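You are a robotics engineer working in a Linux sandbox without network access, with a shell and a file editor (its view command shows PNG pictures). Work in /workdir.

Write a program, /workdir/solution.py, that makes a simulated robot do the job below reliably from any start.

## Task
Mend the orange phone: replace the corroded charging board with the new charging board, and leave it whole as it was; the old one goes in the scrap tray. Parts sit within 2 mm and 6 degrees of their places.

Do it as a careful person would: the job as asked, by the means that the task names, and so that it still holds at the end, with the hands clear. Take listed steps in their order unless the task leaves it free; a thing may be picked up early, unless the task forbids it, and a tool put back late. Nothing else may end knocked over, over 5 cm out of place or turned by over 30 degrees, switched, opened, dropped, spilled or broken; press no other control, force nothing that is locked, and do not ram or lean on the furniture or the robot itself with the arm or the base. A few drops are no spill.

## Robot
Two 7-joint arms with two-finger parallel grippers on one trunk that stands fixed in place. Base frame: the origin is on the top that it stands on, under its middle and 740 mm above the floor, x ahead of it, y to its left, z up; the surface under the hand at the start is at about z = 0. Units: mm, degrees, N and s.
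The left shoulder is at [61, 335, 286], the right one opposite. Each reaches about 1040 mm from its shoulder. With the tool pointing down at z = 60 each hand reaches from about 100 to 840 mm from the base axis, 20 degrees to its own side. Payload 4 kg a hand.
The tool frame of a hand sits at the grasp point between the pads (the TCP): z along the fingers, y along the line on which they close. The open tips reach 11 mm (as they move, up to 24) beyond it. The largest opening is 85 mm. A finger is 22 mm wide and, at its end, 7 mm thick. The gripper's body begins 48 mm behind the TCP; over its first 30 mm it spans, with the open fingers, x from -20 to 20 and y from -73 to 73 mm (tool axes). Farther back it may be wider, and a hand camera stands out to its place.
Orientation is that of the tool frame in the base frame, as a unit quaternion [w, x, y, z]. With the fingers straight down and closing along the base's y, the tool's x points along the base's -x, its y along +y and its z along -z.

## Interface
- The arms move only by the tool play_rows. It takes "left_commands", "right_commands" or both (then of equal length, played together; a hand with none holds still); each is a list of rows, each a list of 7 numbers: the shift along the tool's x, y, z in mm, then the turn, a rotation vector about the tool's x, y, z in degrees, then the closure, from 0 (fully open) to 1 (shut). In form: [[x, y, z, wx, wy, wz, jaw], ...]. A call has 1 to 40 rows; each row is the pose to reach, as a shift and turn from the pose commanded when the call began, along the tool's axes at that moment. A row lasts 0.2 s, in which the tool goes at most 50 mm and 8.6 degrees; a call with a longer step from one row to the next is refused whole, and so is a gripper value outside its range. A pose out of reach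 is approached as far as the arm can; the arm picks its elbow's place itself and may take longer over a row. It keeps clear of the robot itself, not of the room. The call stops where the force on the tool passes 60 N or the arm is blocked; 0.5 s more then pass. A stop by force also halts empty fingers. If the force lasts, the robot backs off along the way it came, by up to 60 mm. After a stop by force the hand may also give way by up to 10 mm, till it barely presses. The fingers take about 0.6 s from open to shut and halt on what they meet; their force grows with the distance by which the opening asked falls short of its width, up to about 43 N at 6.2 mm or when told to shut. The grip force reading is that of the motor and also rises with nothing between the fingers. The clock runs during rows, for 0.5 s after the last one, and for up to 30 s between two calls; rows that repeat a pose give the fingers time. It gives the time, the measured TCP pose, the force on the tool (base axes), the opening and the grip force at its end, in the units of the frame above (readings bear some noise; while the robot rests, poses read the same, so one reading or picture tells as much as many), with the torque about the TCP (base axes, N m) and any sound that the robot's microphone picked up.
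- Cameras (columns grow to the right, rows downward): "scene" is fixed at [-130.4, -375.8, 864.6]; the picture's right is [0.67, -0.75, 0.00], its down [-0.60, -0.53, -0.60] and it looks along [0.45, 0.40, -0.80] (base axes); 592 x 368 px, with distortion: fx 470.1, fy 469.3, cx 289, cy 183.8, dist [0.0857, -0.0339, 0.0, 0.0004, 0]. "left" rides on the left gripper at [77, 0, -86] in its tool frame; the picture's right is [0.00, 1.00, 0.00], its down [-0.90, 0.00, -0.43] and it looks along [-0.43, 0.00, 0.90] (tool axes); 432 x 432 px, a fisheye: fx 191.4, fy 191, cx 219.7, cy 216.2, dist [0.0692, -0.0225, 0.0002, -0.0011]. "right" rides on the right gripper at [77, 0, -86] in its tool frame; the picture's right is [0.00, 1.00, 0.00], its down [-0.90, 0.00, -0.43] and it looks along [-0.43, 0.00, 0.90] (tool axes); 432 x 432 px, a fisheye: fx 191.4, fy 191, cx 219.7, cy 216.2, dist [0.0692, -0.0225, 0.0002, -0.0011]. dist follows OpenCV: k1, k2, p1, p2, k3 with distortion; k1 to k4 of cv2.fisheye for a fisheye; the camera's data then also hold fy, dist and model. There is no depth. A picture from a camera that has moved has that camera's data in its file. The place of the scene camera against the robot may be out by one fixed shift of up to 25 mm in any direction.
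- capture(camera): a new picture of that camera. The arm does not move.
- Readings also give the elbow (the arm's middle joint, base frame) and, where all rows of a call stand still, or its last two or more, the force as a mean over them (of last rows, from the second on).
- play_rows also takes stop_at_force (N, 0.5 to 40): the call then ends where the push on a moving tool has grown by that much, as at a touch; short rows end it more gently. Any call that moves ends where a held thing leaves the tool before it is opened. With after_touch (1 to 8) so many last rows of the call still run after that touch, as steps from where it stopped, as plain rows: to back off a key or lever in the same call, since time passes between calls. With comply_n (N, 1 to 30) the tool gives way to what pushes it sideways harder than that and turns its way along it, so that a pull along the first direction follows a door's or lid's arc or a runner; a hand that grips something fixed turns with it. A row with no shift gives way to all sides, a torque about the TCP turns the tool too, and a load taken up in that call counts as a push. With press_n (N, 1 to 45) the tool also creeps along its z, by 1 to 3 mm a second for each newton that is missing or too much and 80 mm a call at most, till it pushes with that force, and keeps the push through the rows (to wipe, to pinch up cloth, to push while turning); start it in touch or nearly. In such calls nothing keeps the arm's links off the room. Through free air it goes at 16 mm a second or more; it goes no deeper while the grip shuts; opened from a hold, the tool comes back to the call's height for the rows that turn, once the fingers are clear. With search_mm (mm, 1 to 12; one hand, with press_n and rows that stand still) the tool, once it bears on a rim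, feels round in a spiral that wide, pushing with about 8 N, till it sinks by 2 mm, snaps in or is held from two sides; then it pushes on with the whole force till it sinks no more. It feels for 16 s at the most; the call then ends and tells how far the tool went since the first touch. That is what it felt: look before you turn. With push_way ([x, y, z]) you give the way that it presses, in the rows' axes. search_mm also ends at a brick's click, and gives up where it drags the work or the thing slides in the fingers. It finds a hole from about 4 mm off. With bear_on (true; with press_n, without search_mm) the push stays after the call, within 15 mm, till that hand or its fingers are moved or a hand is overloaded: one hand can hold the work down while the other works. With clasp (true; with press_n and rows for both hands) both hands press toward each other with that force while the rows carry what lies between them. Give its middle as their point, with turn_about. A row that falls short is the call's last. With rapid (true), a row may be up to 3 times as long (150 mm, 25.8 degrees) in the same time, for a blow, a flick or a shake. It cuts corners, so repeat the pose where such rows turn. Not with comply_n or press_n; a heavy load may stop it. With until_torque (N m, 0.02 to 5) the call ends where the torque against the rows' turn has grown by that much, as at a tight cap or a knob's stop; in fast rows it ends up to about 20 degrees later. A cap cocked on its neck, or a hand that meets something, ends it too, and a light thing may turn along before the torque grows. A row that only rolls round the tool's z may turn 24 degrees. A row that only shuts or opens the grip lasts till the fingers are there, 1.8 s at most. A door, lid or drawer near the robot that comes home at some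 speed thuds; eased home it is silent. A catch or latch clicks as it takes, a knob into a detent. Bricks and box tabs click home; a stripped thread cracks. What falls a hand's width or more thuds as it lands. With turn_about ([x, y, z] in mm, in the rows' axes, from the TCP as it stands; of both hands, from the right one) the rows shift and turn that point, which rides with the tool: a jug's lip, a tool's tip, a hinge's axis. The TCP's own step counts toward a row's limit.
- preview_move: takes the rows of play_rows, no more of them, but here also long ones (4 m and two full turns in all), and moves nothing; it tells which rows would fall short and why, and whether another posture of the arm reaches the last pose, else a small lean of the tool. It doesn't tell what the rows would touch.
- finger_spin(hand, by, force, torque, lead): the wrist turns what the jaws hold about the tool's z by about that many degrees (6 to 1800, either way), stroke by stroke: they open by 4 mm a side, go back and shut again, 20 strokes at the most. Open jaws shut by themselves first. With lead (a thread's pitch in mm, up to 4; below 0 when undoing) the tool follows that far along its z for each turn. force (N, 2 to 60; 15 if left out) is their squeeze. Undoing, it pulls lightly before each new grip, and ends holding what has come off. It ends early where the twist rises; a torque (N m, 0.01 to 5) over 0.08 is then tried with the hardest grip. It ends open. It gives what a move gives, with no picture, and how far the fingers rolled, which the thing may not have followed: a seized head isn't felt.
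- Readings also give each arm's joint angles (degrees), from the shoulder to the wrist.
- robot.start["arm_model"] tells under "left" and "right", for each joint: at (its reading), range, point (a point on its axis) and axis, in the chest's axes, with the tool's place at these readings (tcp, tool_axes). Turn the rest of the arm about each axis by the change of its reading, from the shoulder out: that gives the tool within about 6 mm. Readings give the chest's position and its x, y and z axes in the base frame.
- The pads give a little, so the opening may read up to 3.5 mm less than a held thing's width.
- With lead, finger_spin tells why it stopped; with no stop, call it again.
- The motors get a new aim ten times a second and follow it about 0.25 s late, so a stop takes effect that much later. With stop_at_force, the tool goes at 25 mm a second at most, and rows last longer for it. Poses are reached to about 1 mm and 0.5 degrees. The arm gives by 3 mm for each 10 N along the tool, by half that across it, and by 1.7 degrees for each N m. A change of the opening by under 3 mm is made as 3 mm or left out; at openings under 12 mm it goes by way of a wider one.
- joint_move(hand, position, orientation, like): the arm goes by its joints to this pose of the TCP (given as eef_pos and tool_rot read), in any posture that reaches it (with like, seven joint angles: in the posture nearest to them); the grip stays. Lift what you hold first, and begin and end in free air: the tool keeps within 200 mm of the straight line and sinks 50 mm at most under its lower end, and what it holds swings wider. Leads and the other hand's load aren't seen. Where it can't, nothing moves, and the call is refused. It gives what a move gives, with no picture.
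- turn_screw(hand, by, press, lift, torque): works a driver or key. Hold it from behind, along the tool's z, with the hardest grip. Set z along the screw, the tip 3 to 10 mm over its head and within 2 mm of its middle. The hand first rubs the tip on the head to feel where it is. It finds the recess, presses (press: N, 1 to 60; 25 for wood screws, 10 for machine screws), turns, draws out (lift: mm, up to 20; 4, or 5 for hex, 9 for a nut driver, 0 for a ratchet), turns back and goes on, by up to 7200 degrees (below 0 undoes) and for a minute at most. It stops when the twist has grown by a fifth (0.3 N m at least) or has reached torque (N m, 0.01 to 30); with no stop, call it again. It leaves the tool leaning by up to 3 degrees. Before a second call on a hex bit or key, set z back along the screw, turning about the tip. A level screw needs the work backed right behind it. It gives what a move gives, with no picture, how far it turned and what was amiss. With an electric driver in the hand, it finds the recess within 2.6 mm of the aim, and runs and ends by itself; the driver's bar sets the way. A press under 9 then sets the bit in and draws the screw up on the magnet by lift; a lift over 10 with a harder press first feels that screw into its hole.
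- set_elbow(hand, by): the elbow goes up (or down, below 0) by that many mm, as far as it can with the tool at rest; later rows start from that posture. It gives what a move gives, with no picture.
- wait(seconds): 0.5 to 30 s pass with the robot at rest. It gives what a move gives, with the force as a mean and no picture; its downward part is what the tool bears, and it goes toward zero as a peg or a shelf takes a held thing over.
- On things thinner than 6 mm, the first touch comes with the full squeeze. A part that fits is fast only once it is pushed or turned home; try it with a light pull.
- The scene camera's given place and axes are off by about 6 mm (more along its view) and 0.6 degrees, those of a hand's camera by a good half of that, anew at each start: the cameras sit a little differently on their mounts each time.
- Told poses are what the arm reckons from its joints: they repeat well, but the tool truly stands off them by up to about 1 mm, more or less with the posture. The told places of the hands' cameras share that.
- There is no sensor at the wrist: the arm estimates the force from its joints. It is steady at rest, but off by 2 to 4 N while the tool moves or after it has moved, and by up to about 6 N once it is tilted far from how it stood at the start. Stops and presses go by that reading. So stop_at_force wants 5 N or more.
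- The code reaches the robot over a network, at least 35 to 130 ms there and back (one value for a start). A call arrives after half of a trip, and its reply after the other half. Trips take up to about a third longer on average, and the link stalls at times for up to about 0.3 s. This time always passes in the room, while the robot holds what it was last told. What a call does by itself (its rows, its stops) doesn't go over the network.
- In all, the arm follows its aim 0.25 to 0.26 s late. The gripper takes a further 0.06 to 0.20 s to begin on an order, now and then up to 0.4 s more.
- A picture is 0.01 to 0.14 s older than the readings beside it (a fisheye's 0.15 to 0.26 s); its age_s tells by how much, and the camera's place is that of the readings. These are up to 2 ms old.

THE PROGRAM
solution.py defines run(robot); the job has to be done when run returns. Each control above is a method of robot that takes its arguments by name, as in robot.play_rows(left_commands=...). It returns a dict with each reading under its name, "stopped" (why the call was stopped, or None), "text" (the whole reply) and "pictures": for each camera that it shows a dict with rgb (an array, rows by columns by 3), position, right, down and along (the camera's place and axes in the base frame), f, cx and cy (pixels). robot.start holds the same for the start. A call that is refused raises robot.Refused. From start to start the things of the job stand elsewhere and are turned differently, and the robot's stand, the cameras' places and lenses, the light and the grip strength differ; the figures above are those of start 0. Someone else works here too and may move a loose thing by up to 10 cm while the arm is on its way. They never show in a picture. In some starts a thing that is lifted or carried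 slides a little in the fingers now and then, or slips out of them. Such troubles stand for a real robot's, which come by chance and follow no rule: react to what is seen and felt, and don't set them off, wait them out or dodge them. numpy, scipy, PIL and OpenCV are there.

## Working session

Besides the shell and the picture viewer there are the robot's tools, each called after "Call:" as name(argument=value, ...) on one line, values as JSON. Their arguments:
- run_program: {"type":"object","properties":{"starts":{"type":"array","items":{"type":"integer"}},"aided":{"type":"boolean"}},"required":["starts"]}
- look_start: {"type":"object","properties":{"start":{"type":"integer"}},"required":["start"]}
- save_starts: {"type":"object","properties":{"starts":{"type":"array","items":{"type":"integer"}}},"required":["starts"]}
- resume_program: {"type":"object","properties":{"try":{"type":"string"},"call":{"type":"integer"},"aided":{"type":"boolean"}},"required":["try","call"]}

Start 0 reads:
clock: 0.0
left_eef_pos: [446.0, 112.0, 324.3]
left_tool_rot: [0.0, 0.0, 1.0, 0.0]
left_force: [0.0, 0.0, 0.0]
left_moment: [0.0, 0.0, 0.0]
left_grip_width: 85.1
left_grip_force: 0.0
left_joint angles: [13.8, 20.1, -22.6, 80.3, 7.7, 81.0, 143.6]
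left_elbow: [199.9, 302.0, 682.1]
right_eef_pos: [471.0, -272.1, 325.3]
right_tool_rot: [0.001, 0.001, 1.0, 0.0]
right_force: [0.0, 0.0, 0.0]
right_moment: [0.0, 0.0, 0.0]
right_grip_width: 85.1
right_grip_force: 0.0
right_joint angles: [-37.8, 33.3, -78.4, 84.6, 32.6, 88.2, 140.4]
right_elbow: [232.1, -476.1, 641.2]
chest position: [-0.0, 0.0, 285.7]
chest axes: [[1.0, -0.0002, 0.0], [0.0002, 1.0, 0.0], [0.0, 0.0, 1.0]]
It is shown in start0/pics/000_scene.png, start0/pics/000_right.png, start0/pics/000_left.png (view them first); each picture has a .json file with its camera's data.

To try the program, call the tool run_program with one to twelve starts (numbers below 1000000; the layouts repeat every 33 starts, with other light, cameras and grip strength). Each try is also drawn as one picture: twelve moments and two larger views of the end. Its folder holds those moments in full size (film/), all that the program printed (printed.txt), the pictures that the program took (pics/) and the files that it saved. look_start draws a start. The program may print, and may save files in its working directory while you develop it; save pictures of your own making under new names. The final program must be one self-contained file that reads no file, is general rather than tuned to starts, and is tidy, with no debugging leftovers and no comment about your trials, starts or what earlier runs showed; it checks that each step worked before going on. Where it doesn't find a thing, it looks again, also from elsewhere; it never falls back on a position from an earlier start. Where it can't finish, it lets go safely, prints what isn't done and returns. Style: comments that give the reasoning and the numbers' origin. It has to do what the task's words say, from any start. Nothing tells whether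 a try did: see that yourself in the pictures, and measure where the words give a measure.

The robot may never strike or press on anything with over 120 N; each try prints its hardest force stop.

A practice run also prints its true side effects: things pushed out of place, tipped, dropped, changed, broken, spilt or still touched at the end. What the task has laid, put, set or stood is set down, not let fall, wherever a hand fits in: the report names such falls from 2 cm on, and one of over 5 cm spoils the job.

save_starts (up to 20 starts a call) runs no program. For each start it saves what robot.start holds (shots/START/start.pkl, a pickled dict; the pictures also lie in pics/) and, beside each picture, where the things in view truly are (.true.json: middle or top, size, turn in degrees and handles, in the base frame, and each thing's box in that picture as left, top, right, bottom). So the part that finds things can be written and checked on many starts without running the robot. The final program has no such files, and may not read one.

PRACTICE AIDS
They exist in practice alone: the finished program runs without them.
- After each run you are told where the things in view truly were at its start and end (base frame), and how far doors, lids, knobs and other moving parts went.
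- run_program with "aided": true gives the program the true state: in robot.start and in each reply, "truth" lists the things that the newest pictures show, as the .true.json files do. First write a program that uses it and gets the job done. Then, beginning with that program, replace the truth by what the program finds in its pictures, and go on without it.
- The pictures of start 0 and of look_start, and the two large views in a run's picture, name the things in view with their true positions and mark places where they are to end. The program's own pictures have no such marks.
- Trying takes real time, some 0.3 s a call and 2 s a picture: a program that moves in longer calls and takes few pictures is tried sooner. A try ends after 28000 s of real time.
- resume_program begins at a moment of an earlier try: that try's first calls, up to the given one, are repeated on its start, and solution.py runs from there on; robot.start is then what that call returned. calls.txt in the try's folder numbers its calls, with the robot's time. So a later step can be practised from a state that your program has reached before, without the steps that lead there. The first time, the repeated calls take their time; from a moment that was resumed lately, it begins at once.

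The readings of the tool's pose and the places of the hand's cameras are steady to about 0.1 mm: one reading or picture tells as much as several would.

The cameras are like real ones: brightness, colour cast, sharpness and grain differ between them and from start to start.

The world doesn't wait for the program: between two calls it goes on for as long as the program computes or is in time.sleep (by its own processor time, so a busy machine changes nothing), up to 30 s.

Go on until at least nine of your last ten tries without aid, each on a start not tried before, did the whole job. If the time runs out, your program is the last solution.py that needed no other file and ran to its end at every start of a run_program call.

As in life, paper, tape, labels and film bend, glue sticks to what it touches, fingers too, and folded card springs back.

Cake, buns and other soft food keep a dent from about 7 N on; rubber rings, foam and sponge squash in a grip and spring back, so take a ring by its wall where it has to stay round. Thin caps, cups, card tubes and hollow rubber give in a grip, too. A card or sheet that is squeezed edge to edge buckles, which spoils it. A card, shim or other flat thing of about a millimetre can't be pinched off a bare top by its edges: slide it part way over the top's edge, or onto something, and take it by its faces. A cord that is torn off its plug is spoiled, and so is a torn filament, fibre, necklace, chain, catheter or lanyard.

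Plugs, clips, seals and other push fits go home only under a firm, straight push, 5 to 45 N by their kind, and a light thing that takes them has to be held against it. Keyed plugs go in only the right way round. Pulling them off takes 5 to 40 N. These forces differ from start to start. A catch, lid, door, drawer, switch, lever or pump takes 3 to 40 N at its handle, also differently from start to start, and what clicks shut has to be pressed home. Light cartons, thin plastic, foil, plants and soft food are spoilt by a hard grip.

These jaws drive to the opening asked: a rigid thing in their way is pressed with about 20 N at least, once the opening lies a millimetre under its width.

```bash
cd /workdir; ls -laR . | head -50; cat start0/pics/*.json; nproc; free -g; python3 -V
```

```text
.:
total 16
drwxr-xr-x  4 agent agent 4096 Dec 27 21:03 .
drwxr-xr-x 22 root  root  4096 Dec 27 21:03 ..
drwxr-xr-x  2 agent agent 4096 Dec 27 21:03 pics
drwxr-xr-x  3 agent agent 4096 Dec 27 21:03 start0

./pics:
total 8
drwxr-xr-x 2 agent agent 4096 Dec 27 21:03 .
drwxr-xr-x 4 agent agent 4096 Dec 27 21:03 ..

./start0:
total 12
drwxr-xr-x 3 agent agent 4096 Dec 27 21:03 .
drwxr-xr-x 4 agent agent 4096 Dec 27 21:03 ..
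drwxr-xr-x 2 agent agent 4096 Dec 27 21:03 pics

./start0/pics:
total 884
drwxr-xr-x 2 agent agent   4096 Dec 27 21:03 .
drwxr-xr-x 3 agent agent   4096 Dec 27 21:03 ..
-rw-r--r-- 1 agent agent    266 Jan  1  1970 000_left.json
-rw-r--r-- 1 agent agent 283552 Jan  1  1970 000_left.png
-rw-r--r-- 1 agent agent    267 Jan  1  1970 000_right.json
-rw-r--r-- 1 agent agent 263300 Jan  1  1970 000_right.png
-rw-r--r-- 1 agent agent    272 Jan  1  1970 000_scene.json
-rw-r--r-- 1 agent agent 329014 Jan  1  1970 000_scene.png
{"position": [369.5, 112.2, 409.9], "right": [0.0, 1.0, 0.0004], "down": [0.9028, -0.0002, 0.4301], "along": [0.4301, 0.0004, -0.9028], "f": 191.4, "cx": 219.7, "cy": 216.2, "fy": 191.0, "dist": [0.0692, -0.0225, 0.0002, -0.0011], "model": "fisheye", "age_s": 0.178}{"position": [392.9, -271.1, 410.7], "right": [0.0008, 1.0, 0.0004], "down": [0.9025, -0.0009, 0.4308], "along": [0.4308, 0.0, -0.9025], "f": 191.4, "cx": 219.7, "cy": 216.2, "fy": 191.0, "dist": [0.0692, -0.0225, 0.0002, -0.0011], "model": "fisheye", "age_s": 0.207}{"position": [-130.4, -375.8, 864.6], "right": [0.6655, -0.7464, 0.0], "down": [-0.5972, -0.5325, -0.5999], "along": [0.4477, 0.3992, -0.8001], "f": 470.1, "cx": 289.0, "cy": 183.8, "fy": 469.3, "dist": [0.0857, -0.0339, 0.0, 0.0004, 0], "model": "radial", "age_s": 0.116}2
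               total        used        free      shared  buff/cache   available
Mem:               3           0           3           0           0           3
Swap:              0           0           0
Python 3.13.15
```

View /workdir/start0/pics/000_scene.png

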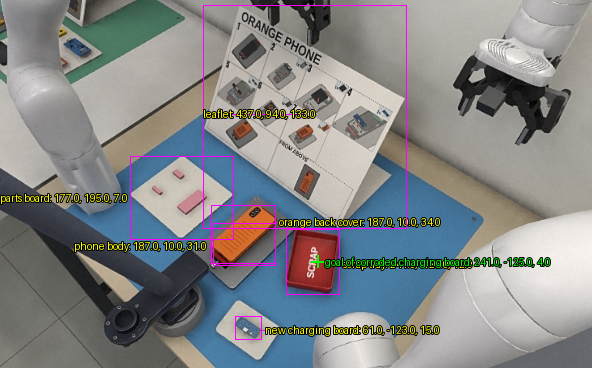

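View /workdir/start0/pics/000_right.png

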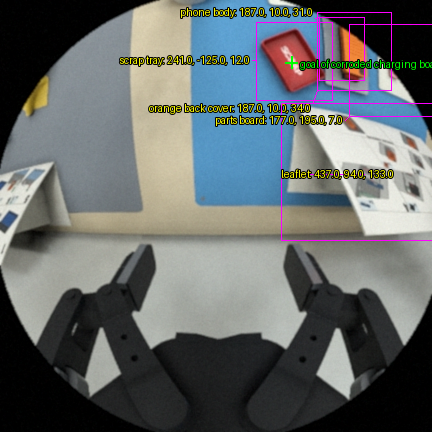

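View /workdir/start0/pics/000_left.png

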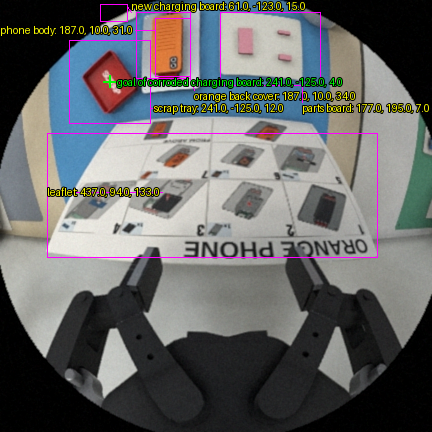

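Call:
save_starts(starts=[0,1,2,3,4,5,6,7,8,9,10,11,12,13,14,15,16,17,18,19])

```text
shots/0: start.pkl, pics/000_scene.true.json, pics/000_right.true.json, pics/000_left.true.json
shots/1: start.pkl, pics/000_scene.true.json, pics/000_right.true.json, pics/000_left.true.json
shots/2: start.pkl, pics/000_scene.true.json, pics/000_right.true.json, pics/000_left.true.json
shots/3: start.pkl, pics/000_scene.true.json, pics/000_right.true.json, pics/000_left.true.json
shots/4: start.pkl, pics/000_scene.true.json, pics/000_right.true.json, pics/000_left.true.json
shots/5: start.pkl, pics/000_scene.true.json, pics/000_right.true.json, pics/000_left.true.json
shots/6: start.pkl, pics/000_scene.true.json, pics/000_right.true.json, pics/000_left.true.json
shots/7: start.pkl, pics/000_scene.true.json, pics/000_right.true.json, pics/000_left.true.json
shots/8: start.pkl, pics/000_scene.true.json, pics/000_right.true.json, pics/000_left.true.json
shots/9: start.pkl, pics/000_scene.true.json, pics/000_right.true.json, pics/000_left.true.json
shots/10: start.pkl, pics/000_scene.true.json, pics/000_right.true.json, pics/000_left.true.json
shots/11: start.pkl, pics/000_scene.true.json, pics/000_right.true.json, pics/000_left.true.json
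shots/12: start.pkl, pics/000_scene.true.json, pics/000_right.true.json, pics/000_left.true.json
shots/13: start.pkl, pics/000_scene.true.json, pics/000_right.true.json, pics/000_left.true.json
shots/14: start.pkl, pics/000_scene.true.json, pics/000_right.true.json, pics/000_left.true.json
shots/15: start.pkl, pics/000_scene.true.json, pics/000_right.true.json, pics/000_left.true.json
shots/16: start.pkl, pics/000_scene.true.json, pics/000_right.true.json, pics/000_left.true.json
shots/17: start.pkl, pics/000_scene.true.json, pics/000_right.true.json, pics/000_left.true.json
shots/18: start.pkl, pics/000_scene.true.json, pics/000_right.true.json, pics/000_left.true.json
shots/19: start.pkl, pics/000_scene.true.json, pics/000_right.true.json, pics/000_left.true.json
```

Call:
look_start(start=1)

```text
clock: 0.0
left_eef_pos: [543.3, -8.6, 300.3]
left_tool_rot: [0.0, 0.0, 1.0, 0.0]
left_force: [0.0, 0.0, 0.0]
left_moment: [0.0, 0.0, 0.0]
left_grip_width: 85.1
left_grip_force: 0.0
left_joint angles: [28.9, 41.9, -15.4, 47.5, 10.2, 91.6, 139.8]
left_elbow: [308.1, 199.9, 599.8]
right_eef_pos: [524.6, -438.2, 255.2]
right_tool_rot: [0.001, 0.0, 1.0, 0.0]
right_force: [0.0, 0.0, 0.0]
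right_moment: [0.0, 0.0, 0.0]
right_grip_width: 85.1
right_grip_force: 0.0
right_joint angles: [18.4, 31.0, 51.6, 85.0, -24.7, 75.9, -144.8]
right_elbow: [272.0, -267.9, 643.8]
chest position: [0.2, 0.0, 285.8]
chest axes: [[1.0, -0.0002, 0.0], [0.0002, 1.0, 0.0], [0.0, 0.0, 1.0]]
pictures: runs/002_start1/pics/000_scene.png, runs/002_start1/pics/000_right.png, runs/002_start1/pics/000_left.png
```

```bash
cd /workdir; ls shots/0 shots/0/pics; cat shots/0/pics/000_scene.true.json; echo; cat shots/1/pics/000_scene.true.json; python3 -c "
import pickle
d=pickle.load(open('shots/0/start.pkl','rb'))
for k,v in d.items():
    if k=='pictures':
        for c,p in v.items(): print(c,{a:(b if a!='rgb' else b.shape) for a,b in p.items()})
    else: print(k,repr(v))
"; pip list 2>/dev/null
```

```text
shots/0:
pics
start.pkl

shots/0/pics:
000_left.json
000_left.png
000_left.true.json
000_right.json
000_right.png
000_right.true.json
000_scene.json
000_scene.png
000_scene.true.json
{"time_s": 0.0, "things": [{"name": "new charging board", "centre": [61.0, -123.0, 15.0], "size": [46.0, 20.0, 4.0], "yaw": -82.0, "tilt": 0, "foot_top_z": [13.0, 17.0], "box": [235, 316, 261, 339]}, {"name": "phone body", "centre": [187.0, 10.0, 31.0], "size": [58.0, 128.0, 15.0], "yaw": -90.0, "tilt": 0, "foot_top_z": [24.0, 39.0], "box": [213, 223, 275, 265]}, {"name": "orange back cover", "centre": [187.0, 10.0, 34.0], "size": [58.0, 128.0, 12.0], "yaw": -90.0, "tilt": 0, "foot_top_z": [28.0, 41.0], "box": [211, 205, 275, 263]}, {"name": "scrap tray", "top": [241.0, -125.0, 4.0], "size": [112.0, 82.0], "yaw": 31.0}, {"name": "leaflet", "centre": [437.0, 94.0, 133.0], "size": [420.0, 193.0, 265.0], "yaw": -91.0, "tilt": 0, "foot_top_z": [0.0, 265.0], "box": [203, 5, 406, 228]}, {"name": "scrap tray",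 "centre": [241.0, -125.0, 12.0], "size": [120.0, 90.0, 24.0], "yaw": 31.0, "tilt": 0, "foot_top_z": [0.0, 24.0], "box": [286, 229, 339, 294]}, {"name": "parts board", "centre": [177.0, 195.0, 7.0], "size": [170.0, 150.0, 13.0], "yaw": -90.0, "tilt": 0, "foot_top_z": [0.0, 13.0], "box": [130, 156, 233, 239]}]}
{"time_s": 0.0, "things": [{"name": "new charging board", "centre": [40.0, -163.0, 15.0], "size": [46.0, 20.0, 4.0], "yaw": -119.0, "tilt": 0, "foot_top_z": [13.0, 17.0], "box": [360, 274, 387, 289]}, {"name": "phone body", "centre": [187.0, -40.0, 31.0], "size": [58.0, 128.0, 15.0], "yaw": -90.0, "tilt": 0, "foot_top_z": [24.0, 39.0], "box": [240, 269, 308, 307]}, {"name": "orange back cover", "centre": [187.0, -40.0, 34.0], "size": [58.0, 128.0, 12.0], "yaw": -90.0, "tilt": 0, "foot_top_z": [28.0, 41.0], "box": [240, 246, 308, 306]}, {"name": "scrap tray", "top": [237.0, -215.0, 4.0], "size": [112.0, 82.0], "yaw": -90.0}, {"name": "leaflet", "centre": [449.0, -48.0, 133.0], "size": [420.0, 193.0, 265.0], "yaw": -78.0, "tilt": 0, "foot_top_z": [0.0, 265.0], "box": [40, 52, 274, 310]}, {"name": "scrap tray", "centre": [237.0, -215.0, 12.0], "size": [120.0, 90.0, 24.0], "yaw": -90.0, "tilt": 0, "foot_top_z": [0.0, 24.0], "box": [279, 186, 342, 243]}]}stopped None
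text 'clock: 0.0\nleft_eef_pos: [446.0, 112.0, 324.3]\nleft_tool_rot: [0.0, 0.0, 1.0, 0.0]\nleft_force: [0.0, 0.0, 0.0]\nleft_moment: [0.0, 0.0, 0.0]\nleft_grip_width: 85.1\nleft_grip_force: 0.0\nleft_joint angles: [13.8, 20.1, -22.6, 80.3, 7.7, 81.0, 143.6]\nleft_elbow: [199.9, 302.0, 682.1]\nright_eef_pos: [471.0, -272.1, 325.3]\nright_tool_rot: [0.001, 0.001, 1.0, 0.0]\nright_force: [0.0, 0.0, 0.0]\nright_moment: [0.0, 0.0, 0.0]\nright_grip_width: 85.1\nright_grip_force: 0.0\nright_joint angles: [-37.8, 33.3, -78.4, 84.6, 32.6, 88.2, 140.4]\nright_elbow: [232.1, -476.1, 641.2]\nchest position: [-0.0, 0.0, 285.7]\nchest axes: [[1.0, -0.0002, 0.0], [0.0002, 1.0, 0.0], [0.0, 0.0, 1.0]]'
clock 0.0
left_eef_pos [446.0, 112.0, 324.3]
left_tool_rot [0.0, 0.0, 1.0, 0.0]
left_force [0.0, 0.0, 0.0]
left_moment [0.0, 0.0, 0.0]
left_grip_width 85.1
left_grip_force 0.0
left_joint angles [13.8, 20.1, -22.6, 80.3, 7.7, 81.0, 143.6]
left_elbow [199.9, 302.0, 682.1]
right_eef_pos [471.0, -272.1, 325.3]
right_tool_rot [0.001, 0.001, 1.0, 0.0]
right_force [0.0, 0.0, 0.0]
right_moment [0.0, 0.0, 0.0]
right_grip_width 85.1
right_grip_force 0.0
right_joint angles [-37.8, 33.3, -78.4, 84.6, 32.6, 88.2, 140.4]
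right_elbow [232.1, -476.1, 641.2]
chest position [-0.0, 0.0, 285.7]
chest axes [[1.0, -0.0002, 0.0], [0.0002, 1.0, 0.0], [0.0, 0.0, 1.0]]
scene {'position': array([-130.4, -375.8,  864.6]), 'right': array([ 0.6655, -0.7464,  0.    ]), 'down': array([-0.5972, -0.5325, -0.5999]), 'along': array([ 0.4477,  0.3992, -0.8001]), 'f': 470.1, 'cx': 289.0, 'cy': 183.8, 'fy': 469.3, 'dist': array([ 0.0857, -0.0339,  0.    ,  0.0004,  0.    ]), 'model': 'radial', 'age_s': 0.116, 'rgb': (368, 592, 3)}
right {'position': array([ 392.9, -271.1,  410.7]), 'right': array([8.e-04, 1.e+00, 4.e-04]), 'down': array([ 9.025e-01, -9.000e-04,  4.308e-01]), 'along': array([ 0.4308,  0.    , -0.9025]), 'f': 191.4, 'cx': 219.7, 'cy': 216.2, 'fy': 191.0, 'dist': array([ 0.0692, -0.0225,  0.0002, -0.0011]), 'model': 'fisheye', 'age_s': 0.207, 'rgb': (432, 432, 3)}
left {'position': array([369.5, 112.2, 409.9]), 'right': array([0.e+00, 1.e+00, 4.e-04]), 'down': array([ 9.028e-01, -2.000e-04,  4.301e-01]), 'along': array([ 4.301e-01,  4.000e-04, -9.028e-01]), 'f': 191.4, 'cx': 219.7, 'cy': 216.2, 'fy': 191.0, 'dist': array([ 0.0692, -0.0225,  0.0002, -0.0011]), 'model': 'fisheye', 'age_s': 0.178, 'rgb': (432, 432, 3)}
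arm_model {'left': {'at': [13.79, 20.12, -22.63, 80.35, 7.7, 81.03, 143.63], 'range': [[-175.0, 175.0], [-126.0, 126.0], [-175.0, 175.0], [2.0, 145.0], [-175.0, 175.0], [-117.0, 117.0], [-175.0, 175.0]], 'point': [[60.0, 330.0, -128.3], [61.3, 335.2, 0.0], [133.1, 324.2, 197.6], [199.7, 301.7, 396.0], [361.8, 174.5, 364.4], [446.0, 112.3, 347.9], [445.9, 112.1, 180.5]], 'axis': [[0.0, 0.0, -1.0], [0.2384, 0.9712, 0.0], [0.334, -0.082, 0.939], [0.5709, 0.8103, -0.1323], [0.7954, -0.5858, -0.1555], [0.593, 0.8052, 0.0001], [0.0004, -0.0002, -1.0]], 'slides': [False, False, False, False, False, False, False], 'tcp': [446.0, 112.1, 38.4], 'tool_axes': [[-1.0, 0.0001, -0.0004], [0.0001, 1.0, -0.0002], [0.0004, -0.0002, -1.0]]}, 'right': {'at': [-37.76, 33.26, -78.39, 84.58, 32.55, 88.19, 140.38], 'range': [[-175.0, 175.0], [-126.0, 126.0], [-175.0, 175.0], [2.0, 145.0], [-175.0, 175.0], [-117.0, 117.0], [-175.0, 175.0]], 'point': [[60.0, -330.0, -128.3], [56.7, -334.2, 0.0], [144.0, -409.9, 176.0], [231.9, -476.4, 355.3], [389.2, -339.5, 352.3], [470.7, -271.9, 349.0], [470.7, -271.8, 181.6]], 'axis': [[0.0, 0.0, 1.0], [0.6123, 0.7906, 0.0], [-0.4336, 0.3358, -0.8362], [-0.5243, 0.6607, 0.5372], [-0.7706, -0.6366, 0.0309], [-0.6369, 0.7709, -0.0008], [-0.001, 0.0002, 1.0]], 'slides': [False, False, False, False, False, False, False], 'tcp': [470.9, -271.8, 39.5], 'tool_axes': [[-1.0, 0.001, -0.001], [0.001, 1.0, -0.0002], [0.001, -0.0002, -1.0]]}}
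```

View /workdir/runs/002_start1/pics/000_scene.png

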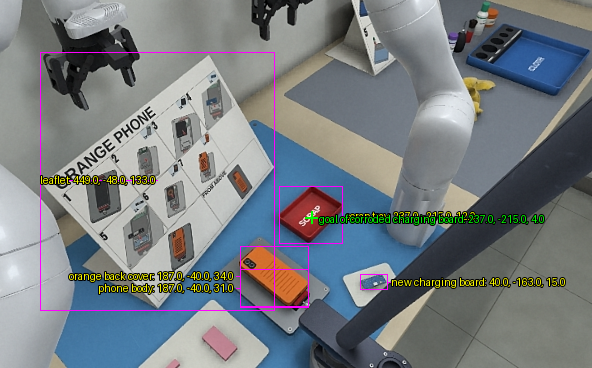

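Call:
save_starts(starts=[20,21,22,23,24,25,26,27,28,29,30,31,32,33,34,35])

```text
shots/20: start.pkl, pics/000_scene.true.json, pics/000_right.true.json, pics/000_left.true.json
shots/21: start.pkl, pics/000_scene.true.json, pics/000_right.true.json, pics/000_left.true.json
shots/22: start.pkl, pics/000_scene.true.json, pics/000_right.true.json, pics/000_left.true.json
shots/23: start.pkl, pics/000_scene.true.json, pics/000_right.true.json, pics/000_left.true.json
shots/24: start.pkl, pics/000_scene.true.json, pics/000_right.true.json, pics/000_left.true.json
shots/25: start.pkl, pics/000_scene.true.json, pics/000_right.true.json, pics/000_left.true.json
shots/26: start.pkl, pics/000_scene.true.json, pics/000_right.true.json, pics/000_left.true.json
shots/27: start.pkl, pics/000_scene.true.json, pics/000_right.true.json, pics/000_left.true.json
shots/28: start.pkl, pics/000_scene.true.json, pics/000_right.true.json, pics/000_left.true.json
shots/29: start.pkl, pics/000_scene.true.json, pics/000_right.true.json, pics/000_left.true.json
shots/30: start.pkl, pics/000_scene.true.json, pics/000_right.true.json, pics/000_left.true.json
shots/31: start.pkl, pics/000_scene.true.json, pics/000_right.true.json, pics/000_left.true.json
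shots/32: start.pkl, pics/000_scene.true.json, pics/000_right.true.json, pics/000_left.true.json
shots/33: start.pkl, pics/000_scene.true.json, pics/000_right.true.json, pics/000_left.true.json
shots/34: start.pkl, pics/000_scene.true.json, pics/000_right.true.json, pics/000_left.true.json
shots/35: start.pkl, pics/000_scene.true.json, pics/000_right.true.json, pics/000_left.true.json
```

```bash
cd /workdir; cat > tab.py <<'E'
import json,glob,pickle,numpy as np
for s in range(36):
    T={}
    for c in ['scene','left','right']:
        try:
            for t in json.load(open(f'shots/{s}/pics/000_{c}.true.json'))['things']:
                if 'centre' in t: T[t['name']]=t
        except Exception as e: pass
    d=pickle.load(open(f'shots/{s}/start.pkl','rb'))
    print(s,' | '.join(f"{k[:9]} {[int(x) for x in v['centre']]} {int(v['yaw'])}" for k,v in sorted(T.items()) if k!='orange back cover'), 'L',np.round(d['left_eef_pos']),'R',np.round(d['right_eef_pos']),'cam',np.round(d['pictures']['scene']['position']))
E
sleep 20; python3 tab.py
```

```text
0 leaflet [437, 94, 133] -91 | new charg [61, -123, 15] -82 | parts boa [177, 195, 7] -90 | phone bod [187, 10, 31] -90 | scrap tra [241, -125, 12] 31 L [446. 112. 324.] R [ 471. -272.  325.] cam [-130. -376.  865.]
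1 leaflet [449, -48, 133] -78 | new charg [40, -163, 15] -119 | phone bod [187, -40, 31] -90 | scrap tra [237, -215, 12] -90 L [543.  -9. 300.] R [ 525. -438.  255.] cam [-120.  275.  780.]
2 leaflet [474, -70, 133] -89 | new charg [118, -176, 15] -83 | phone bod [187, -40, 31] -90 | scrap tra [237, -215, 12] -90 L [543. -33. 345.] R [ 421. -457.  256.] cam [-255.  351.  568.]
3 leaflet [483, -155, 133] -103 | new charg [76, -189, 15] -72 | parts boa [177, 145, 7] -90 | phone bod [187, -40, 31] -90 | scrap tra [237, -215, 12] -90 L [456.  53. 275.] R [ 424. -340.  319.] cam [ -5. 366. 735.]
4 leaflet [432, -110, 133] -93 | new charg [82, -173, 15] -94 | parts boa [177, 145, 7] -90 | phone bod [187, -40, 31] -90 | scrap tra [237, -215, 12] -90 L [374.  40. 280.] R [ 446. -454.  252.] cam [-293.  666.  768.]
5 leaflet [471, -124, 133] -101 | new charg [59, -208, 15] -109 | phone bod [187, -40, 31] -90 | scrap tra [237, -215, 12] -90 L [544. -16. 295.] R [ 524. -437.  271.] cam [-105.  283.  756.]
6 leaflet [450, -150, 133] -74 | new charg [77, -185, 15] -77 | phone bod [187, -40, 31] -90 | scrap tra [237, -215, 12] -90 L [542.  20. 352.] R [ 411. -420.  345.] cam [-378.  158. 1150.]
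7 leaflet [466, -113, 133] -73 | new charg [49, -167, 15] -90 | phone bod [187, -40, 31] -90 L [592.  93. 261.] R [ 484. -461.  292.] cam [-526.  523.  806.]
8 leaflet [474, -77, 133] -92 | new charg [99, -193, 15] -99 | phone bod [187, -40, 31] -90 | scrap tra [237, -215, 12] -90 L [543.  30. 292.] R [ 500. -468.  257.] cam [  5. 316. 801.]
9 leaflet [476, -60, 133] -99 | new charg [80, -191, 15] -110 | phone bod [187, -40, 31] -90 | scrap tra [237, -215, 12] -90 L [543. -22. 309.] R [ 357. -290.  349.] cam [-252.  976. 1161.]
10 leaflet [482, -3, 133] -98 | new charg [87, -158, 15] -90 | parts boa [177, 195, 7] -90 | phone bod [187, 10, 31] -90 | scrap tra [245, -115, 12] 157 L [433. 153. 282.] R [ 429. -164.  314.] cam [-206. -393.  716.]
11 leaflet [466, -135, 133] -97 | new charg [135, -167, 15] -89 | phone bod [187, -40, 31] -90 | scrap tra [237, -215, 12] -90 L [542.  50. 291.] R [ 424. -410.  340.] cam [-183.  354.  678.]
12 leaflet [481, -110, 133] -92 | new charg [47, -138, 15] -104 | parts boa [177, 195, 7] -90 | phone bod [187, 10, 31] -90 | scrap tra [247, -109, 12] -161 L [438. 140. 339.] R [ 480. -254.  277.] cam [-146.  505. 1112.]
13 leaflet [480, -94, 133] -79 | new charg [76, -177, 15] -75 | phone bod [187, -40, 31] -90 | scrap tra [241, -170, 12] -21 L [543. -14. 282.] R [ 422. -448.  343.] cam [-143.  191.  786.]
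14 leaflet [440, 15, 133] -77 | new charg [99, -203, 15] -65 | phone bod [187, -40, 31] -90 | scrap tra [237, -215, 12] -90 L [539.  70. 328.] R [ 486. -398.  281.] cam [-230.  354.  675.]
15 leaflet [474, -141, 133] -89 | new charg [43, -182, 15] -75 | phone bod [187, -40, 31] -90 L [540.  65. 297.] R [ 446. -519.  300.] cam [-98. 219. 862.]
16 leaflet [437, 44, 133] -81 | new charg [124, -177, 15] -91 | parts boa [177, 145, 7] -90 | phone bod [187, -40, 31] -90 | scrap tra [237, -215, 12] -90 L [457.  49. 275.] R [ 486. -403.  262.] cam [-223.  488.  598.]
17 leaflet [478, -128, 133] -86 | new charg [74, -186, 15] -84 | parts boa [177, 195, 7] -90 | phone bod [187, 10, 31] -90 | scrap tra [231, -135, 12] -134 L [428. 168. 267.] R [ 463. -283.  308.] cam [-183. -453.  784.]
18 leaflet [482, -90, 133] -77 | new charg [123, -181, 15] -68 | parts boa [123, -181, 7] -68 | phone bod [187, -40, 31] -90 | scrap tra [237, -215, 12] -90 L [376. -16. 261.] R [ 436. -483.  248.] cam [-206.  117.  800.]
19 leaflet [464, -63, 133] -77 | new charg [85, -189, 15] -106 | phone bod [187, -40, 31] -90 L [542.  39. 339.] R [ 497. -531.  305.] cam [-145.  297.  767.]
20 leaflet [438, -114, 133] -87 | new charg [50, -182, 15] -103 | phone bod [187, -40, 31] -90 | scrap tra [237, -215, 12] -90 L [543.  33. 279.] R [ 420. -466.  270.] cam [-360.  564.  873.]
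21 leaflet [474, -27, 133] -84 | new charg [36, -112, 15] -93 | phone bod [187, -40, 31] -90 L [543. -18. 310.] R [ 483. -532.  269.] cam [-134.  220.  816.]
22 leaflet [478, -53, 133] -104 | new charg [45, -122, 15] -64 | parts boa [177, 195, 7] -90 | phone bod [187, 10, 31] -90 | scrap tra [213, -162, 12] -105 L [430. 162. 341.] R [ 488. -240.  311.] cam [-160. -428.  784.]
23 leaflet [468, -22, 133] -80 | new charg [48, -178, 15] -54 | phone bod [187, -40, 31] -90 L [543.  26. 306.] R [ 436. -464.  346.] cam [-132.  244.  794.]
24 leaflet [493, -112, 133] -89 | new charg [80, -185, 15] -114 | phone bod [187, -40, 31] -90 | scrap tra [237, -215, 12] -90 L [543.   4. 295.] R [ 424. -411.  348.] cam [-182.  406. 1100.]
25 leaflet [447, 42, 133] -84 | new charg [106, -175, 15] -103 | parts boa [106, -175, 7] -103 | phone bod [187, -40, 31] -90 | scrap tra [237, -215, 12] -90 L [458.  38. 265.] R [ 354. -294.  347.] cam [-247.  361.  651.]
26 leaflet [456, 38, 133] -99 | new charg [104, -137, 15] -66 | parts boa [177, 195, 7] -90 | phone bod [187, 10, 31] -90 | scrap tra [237, -165, 12] -90 L [441. 130. 307.] R [ 473. -269.  255.] cam [-176.  738.  952.]
27 leaflet [474, -26, 133] -99 | new charg [51, -156, 15] -108 | parts boa [177, 145, 7] -90 | phone bod [187, -40, 31] -90 | scrap tra [237, -215, 12] -90 L [376. -19. 354.] R [ 428. -336.  264.] cam [-96.  61. 906.]
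28 leaflet [416, -173, 133] -87 | new charg [81, -175, 15] -105 | phone bod [187, -40, 31] -90 | scrap tra [237, -215, 12] -90 L [543.   7. 344.] R [ 373. -395.  316.] cam [-174.  162.  828.]
29 leaflet [436, -65, 133] -97 | new charg [77, -175, 15] -57 | phone bod [187, -40, 31] -90 | scrap tra [237, -215, 12] -90 L [542.  38. 334.] R [ 448. -463.  316.] cam [-192.  338.  698.]
30 leaflet [431, -126, 133] -108 | new charg [84, -148, 15] -115 | parts boa [177, 195, 7] -90 | phone bod [187, 10, 31] -90 | scrap tra [206, -136, 12] -85 L [438. 140. 338.] R [ 498. -218.  252.] cam [ 18. 401. 780.]
31 leaflet [482, -39, 133] -100 | phone bod [187, -40, 31] -90 | scrap tra [237, -215, 12] -90 L [543.  15. 309.] R [ 497. -467.  249.] cam [-931. 1882. 1464.]
32 leaflet [464, 13, 133] -76 | new charg [95, -168, 15] -96 | phone bod [187, -40, 31] -90 | scrap tra [237, -215, 12] -90 L [539.  70. 312.] R [ 393. -375.  350.] cam [-153.  323.  753.]
33 leaflet [437, 94, 133] -91 | new charg [61, -123, 15] -82 | parts boa [177, 195, 7] -90 | phone bod [187, 10, 31] -90 | scrap tra [241, -125, 12] 31 L [430. 165. 338.] R [ 498. -217.  263.] cam [-233. -556.  565.]
34 leaflet [449, -48, 133] -78 | new charg [40, -163, 15] -119 | parts boa [40, -163, 7] -119 | phone bod [187, -40, 31] -90 | scrap tra [237, -215, 12] -90 L [376. -11. 246.] R [ 433. -453.  296.] cam [-112.  236.  818.]
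35 leaflet [474, -70, 133] -89 | new charg [118, -176, 15] -83 | phone bod [187, -40, 31] -90 L [543. -16. 322.] R [ 519. -510.  257.] cam [-239.  338.  629.]
```

```bash
cd /workdir; mkdir -p v; cat > mont.py <<'E'
import pickle,numpy as np,cv2,sys
def mont(ims,n):
    h=max(i.shape[0] for i in ims);w=max(i.shape[1] for i in ims)
    rows=(len(ims)+n-1)//n
    M=np.zeros((rows*h,n*w,3),np.uint8)
    for k,i in enumerate(ims): M[k//n*h:k//n*h+i.shape[0],k%n*w:k%n*w+i.shape[1]]=i
    return M
if __name__=='__main__':
  for g in range(3):
    ims=[]
    for s in range(g*12,g*12+12):
        d=pickle.load(open(f'shots/{s}/start.pkl','rb'))
        im=d['pictures']['scene']['rgb'][:,:,::-1].copy()
        cv2.putText(im,str(s),(5,20),0,0.7,(0,255,255),2)
        ims.append(im)
    cv2.imwrite(f'v/scene{g}.png',mont(ims,3))
E
python3 mont.py
```

```text
(no output)
```

View /workdir/v/scene0.png

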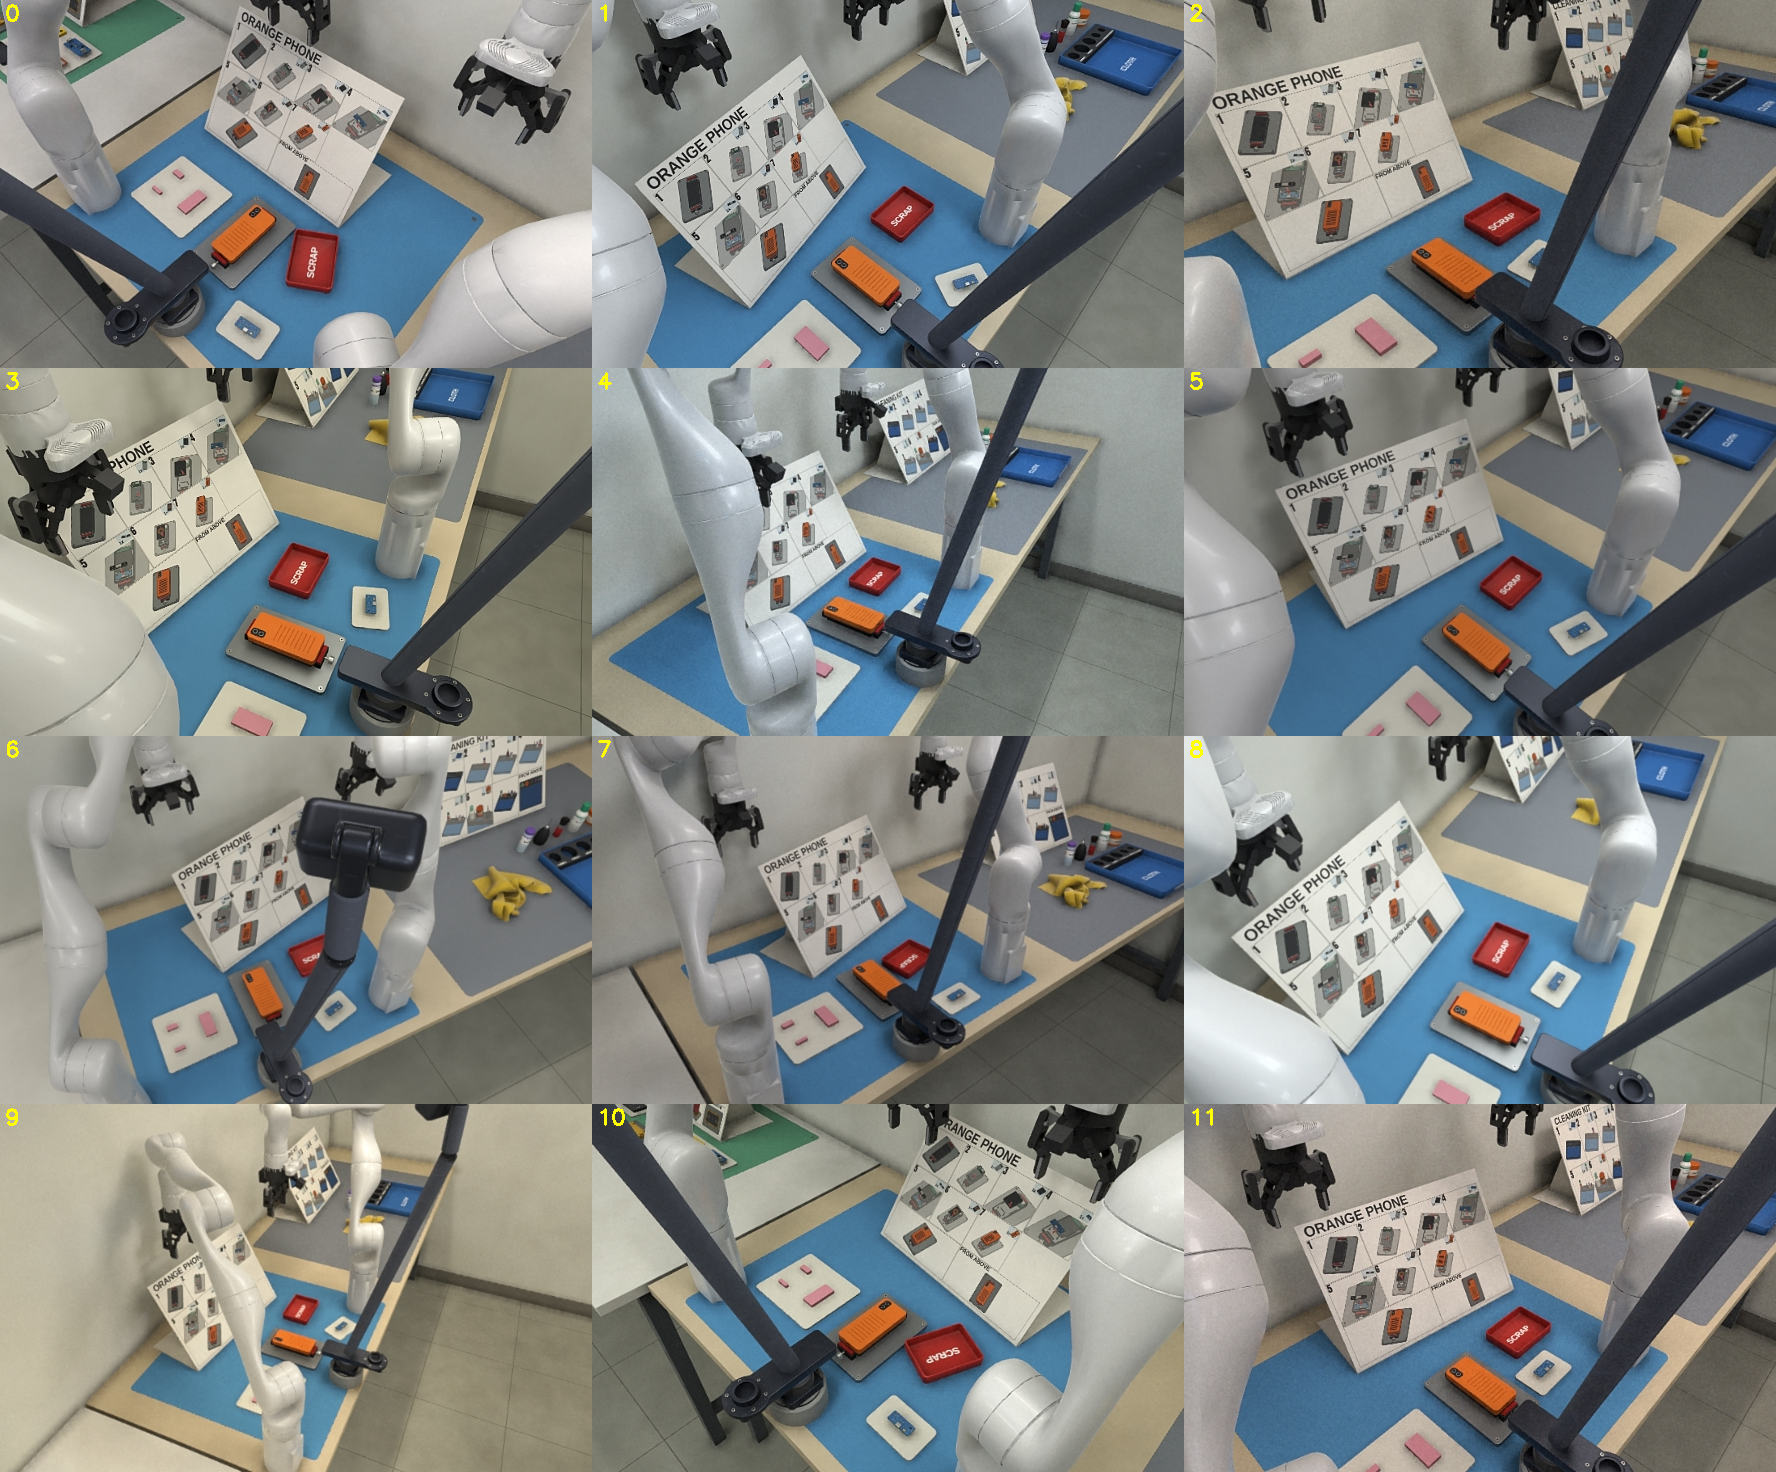

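```bash
cd /workdir; cat > lib.py <<'E'
import numpy as np, cv2, pickle
from scipy.spatial.transform import Rotation as Rot

def quat_to_R(q): return Rot.from_quat([q[1],q[2],q[3],q[0]]).as_matrix()
def R_to_quat(R):
    q=Rot.from_matrix(R).as_quat(); return [float(q[3]),float(q[0]),float(q[1]),float(q[2])]
def rot(axis,deg):
    v=np.zeros(3); v['xyz'.index(axis)]=np.radians(deg); return Rot.from_rotvec(v).as_matrix()
DOWN=np.diag([-1.,1,-1])
CAM=np.array([77.,0,-86])
def down(yaw=0,pitch=0,roll=0): return rot('z',yaw)@rot('y',-pitch)@rot('x',roll)@DOWN
LOG=[]
class Hand:
    def __init__(s,robot,side):
        s.robot=robot; s.side=side; s.take(robot.start); s.sync(); s.jaw=max(0,min(1,1-s.width/85.))
    def take(s,r):
        s.r=r; n=s.side
        s.pos=np.array(r[n+'_eef_pos'],float); s.R=quat_to_R(r[n+'_tool_rot'])
        s.force=np.array(r[n+'_force']); s.width=r[n+'_grip_width']; s.gf=r[n+'_grip_force']
    def sync(s): s.cp=s.pos.copy(); s.cR=s.R.copy()
    def play(s,poses,**kw):
        rows=[[*map(float,s.cR.T@(p-s.cp)),*map(float,Rot.from_matrix(s.cR.T@R).as_rotvec(degrees=True)),float(j)] for p,R,j in poses]
        r=s.robot.play_rows(**{s.side+'_commands':rows},**kw); s.take(r); s.jaw=poses[-1][2]
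        if r['stopped'] or 'press_n' in kw or 'comply_n' in kw: s.sync()
        else: s.cp,s.cR=poses[-1][0].copy(),poses[-1][1].copy()
        return r
    def go(s,p=None,R=None,jaw=None,step=40,turn=8,hold=0,**kw):
        p=s.cp if p is None else np.array(p,float); R=s.cR if R is None else R; jaw=s.jaw if jaw is None else jaw
        w=Rot.from_matrix(s.cR.T@R).as_rotvec()
        n=max(1,int(np.ceil(max(np.linalg.norm(p-s.cp)/step,np.degrees(np.linalg.norm(w))/turn))))
        poses=[(s.cp+(p-s.cp)*k/n,s.cR@Rot.from_rotvec(w*k/n).as_matrix(),jaw) for k in range(1,n+1)]
        poses+=[poses[-1]]*hold
        for i in range(0,len(poses),40):
            r=s.play(poses[i:i+40],**kw)
            if r['stopped']: break
        print(f"{s.side} go {np.round(p,1)} -> {s.pos} dR {np.degrees(Rot.from_matrix(R.T@s.R).magnitude()):.1f} F {s.force} w {s.width} gf {s.gf} j {r[s.side+'_joint angles']} stop {r['stopped']}")
        return r
    def jm(s,p,R,like=None):
        kw={} if like is None else {'like':list(like)}
        r=s.robot.joint_move(hand=s.side,position=[float(x) for x in p],orientation=R_to_quat(R),**kw); s.take(r); s.sync()
        print(f"{s.side} jm {np.round(p,1)} -> {s.pos} j {r[s.side+'_joint angles']} stop {r['stopped']}")
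        return r
    def snap(s,name=None,cam=None):
        r=s.robot.capture(camera=cam or s.side); p=r['pictures'][cam or s.side]
        if name:
            pickle.dump({'pic':p,'pos':s.pos,'R':s.R,'truth':r.get('truth'),'w':s.width},open(f'{name}.pkl','wb'))
        return p
E
cat > e1.py <<'E'
def run(robot):
    L=Hand(robot,'left'); Rr=Hand(robot,'right')
    print(robot.start.get('truth'))
    r=L.go([330,112,324]); print(r['text']); print(r.keys(), r['pictures'].keys())
    # leaflet face
    n=np.array([-np.cos(np.radians(27)),0,np.sin(np.radians(27))]); up=np.array([np.sin(np.radians(27)),0,np.cos(np.radians(27))])
    R=down(0,30)
    for k,(h,y) in enumerate([(215,250),(215,145),(215,40),(215,-60),(130,-60),(130,40),(130,145),(130,250)]):
        c=np.array([341,y,0])+up*h+n*150
        if k==0: L.go([270,250,300],R)
        L.go(c-R@CAM,R,hold=2); L.snap(f'leaf{k}')
    L.go([250,150,250],down())
    for k,(p,R) in enumerate([([240,10,120],down()),([230,10,70],down()),([180,10,70],down()),([187,10,80],down(-90)),([187,40,70],down(-90,20)),([187,-60,90],down(-90,-20)),([230,195,120],down())]):
        L.go(p,R,hold=2); L.snap(f'ph{k}')
E
cat lib.py e1.py > solution.py
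```

```text
(no output)
```

Call:
run_program(starts=[0], aided=true)

```text
start 0: the program ran to its end; ended at 38 s after 33 calls; force stops 0; side effects: none; picture: runs/004_start0/film.png
truly, at the start (base frame, mm): new charging board middle [61.0, -123.0, 15.0], turned -82.0 degrees; phone body middle [187.0, 10.0, 31.0], turned -90.0 degrees; orange back cover middle [187.0, 10.0, 34.0], turned -90.0 degrees; scrap tray top [241.0, -125.0, 4.0], turned 31.0 degrees; leaflet middle [437.0, 94.0, 133.0], turned -91.0 degrees; scrap tray middle [241.0, -125.0, 12.0], turned 31.0 degrees; parts board middle [177.0, 195.0, 7.0], turned -90.0 degrees
truly, at the end (base frame, mm): new charging board middle [61.0, -123.0, 15.0], turned -82.0 degrees; phone body middle [187.0, 10.0, 31.0], turned -90.0 degrees; orange back cover middle [187.0, 10.0, 34.0], turned -90.0 degrees; scrap tray top [241.0, -125.0, 4.0], turned 31.0 degrees; parts board middle [177.0, 195.0, 7.0], turned -90.0 degrees; leaflet middle [437.0, 94.0, 133.0], turned -91.0 degrees; scrap tray middle [241.0, -125.0, 12.0], turned 31.0 degrees; parts board middle [61.0, -123.0, 7.0], turned -82.0 degrees
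eys([])
left go [270. 250. 300.] -> [269.8 250.1 299.1] dR 0.5 F [ 0.9  1.8 -1.7] w 85.1 gf 0.1 j [13.9, -32.5, -16.2, 134.9, 7.2, 49.8, 147.1] stop None
left go [414.6 250.  223.7] -> [414.5 249.2 223.2] dR 0.2 F [ 0.3  1.5 -1. ] w 85.1 gf 0.0 j [3.5, -1.5, -17.4, 134.6, 28.5, 20.8, 134.6] stop None
left go [414.6 145.  223.7] -> [414.6 144.7 223.9] dR 0.2 F [ 0.3  1.1 -0.7] w 85.1 gf 0.1 j [17.5, 7.0, -27.4, 126.4, 46.5, 33.4, 99.6] stop None
left go [414.6  40.  223.7] -> [414.6  39.8 223.8] dR 0.2 F [-0.4  2.4 -2. ] w 85.1 gf 0.1 j [31.2, 17.8, -30.2, 113.7, 51.3, 46.1, 85.8] stop None
left go [414.6 -60.  223.7] -> [414.3 -60.1 223.6] dR 0.2 F [ 0.9  1.3 -1.9] w 85.1 gf 0.0 j [41.9, 28.3, -30.3, 98.4, 52.4, 56.6, 82.0] stop None
left go [376.1 -60.  148. ] -> [375.9 -60.  148.4] dR 0.3 F [ 0.9  0.7 -2.2] w 85.1 gf 0.0 j [49.0, 33.1, -26.5, 107.3, 61.2, 50.1, 65.1] stop None
left go [376.1  40.  148. ] -> [375.5  40.1 148. ] dR 0.2 F [ 0.5  0.3 -0.9] w 85.1 gf 0.0 j [41.7, 24.1, -24.7, 123.7, 66.7, 40.1, 61.4] stop None
left go [376.1 145.  148. ] -> [376.2 145.6 148.1] dR 0.2 F [-0.4 -0.4 -2.9] w 85.1 gf 0.0 j [31.6, 15.0, -20.1, 138.3, 77.6, 28.3, 59.2] stop None
left go [376.1 250.  148. ] -> [376.2 217.9 148.1] dR 0.3 F [ 1.   0.9 -1.7] w 85.1 gf 0.0 j [-14.8, 17.7, -59.1, 145.1, 91.0, 33.7, 57.2] stop None
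left go [250. 150. 250.] -> [249.9 117.9 250.7] dR 0.3 F [ 0.1  1.2 -1.2] w 85.1 gf 0.1 j [-23.9, 25.1, -94.8, 115.4, 26.9, 69.0, 98.5] stop None
left go [240.  10. 120.] -> [240.5 -22.2 120. ] dR 0.3 F [-0.4  1.9 -1.2] w 85.1 gf 0.1 j [23.9, 41.0, -59.6, 110.6, 43.9, 54.7, 75.1] stop None
left go [230.  10.  70.] -> [230.2 -22.3  70.5] dR 0.3 F [ 0.2 -0.1  0.6] w 85.1 gf 0.0 j [28.8, 44.8, -53.6, 114.3, 50.2, 47.6, 68.6] stop None
left go [180.  10.  70.] -> [180.5 -22.   70.2] dR 0.3 F [ 0.3  0.6 -0.5] w 85.1 gf 0.1 j [34.8, 43.4, -53.9, 117.9, 50.9, 45.7, 59.9] stop None
left go [187.  10.  80.] -> [187.  -22.3  80.2] dR 0.2 F [-0.5  1.6 -1.4] w 85.1 gf 0.0 j [25.8, 55.4, -73.7, 116.7, 63.1, 62.4, 139.2] stop None
left go [187.  40.  70.] -> [187.1   7.8  70.8] dR 0.3 F [-0.1 -1.3 -2.8] w 85.1 gf 0.0 j [12.2, 51.6, -73.3, 140.2, 97.4, 41.2, 112.3] stop None
left go [187. -60.  90.] -> [187.  -91.9  90.3] dR 0.1 F [-0.3  0.9  1.1] w 85.1 gf 0.0 j [45.5, 64.7, -66.5, 82.5, 51.2, 90.2, 153.3] stop None
left go [230. 195. 120.] -> [229.7 162.8 120. ] dR 0.2 F [-0.8 -0.9 -0.3] w 85.1 gf 0.1 j [-9.4, 25.7, -69.2, 137.1, 38.9, 40.1, 90.8] stop None
```

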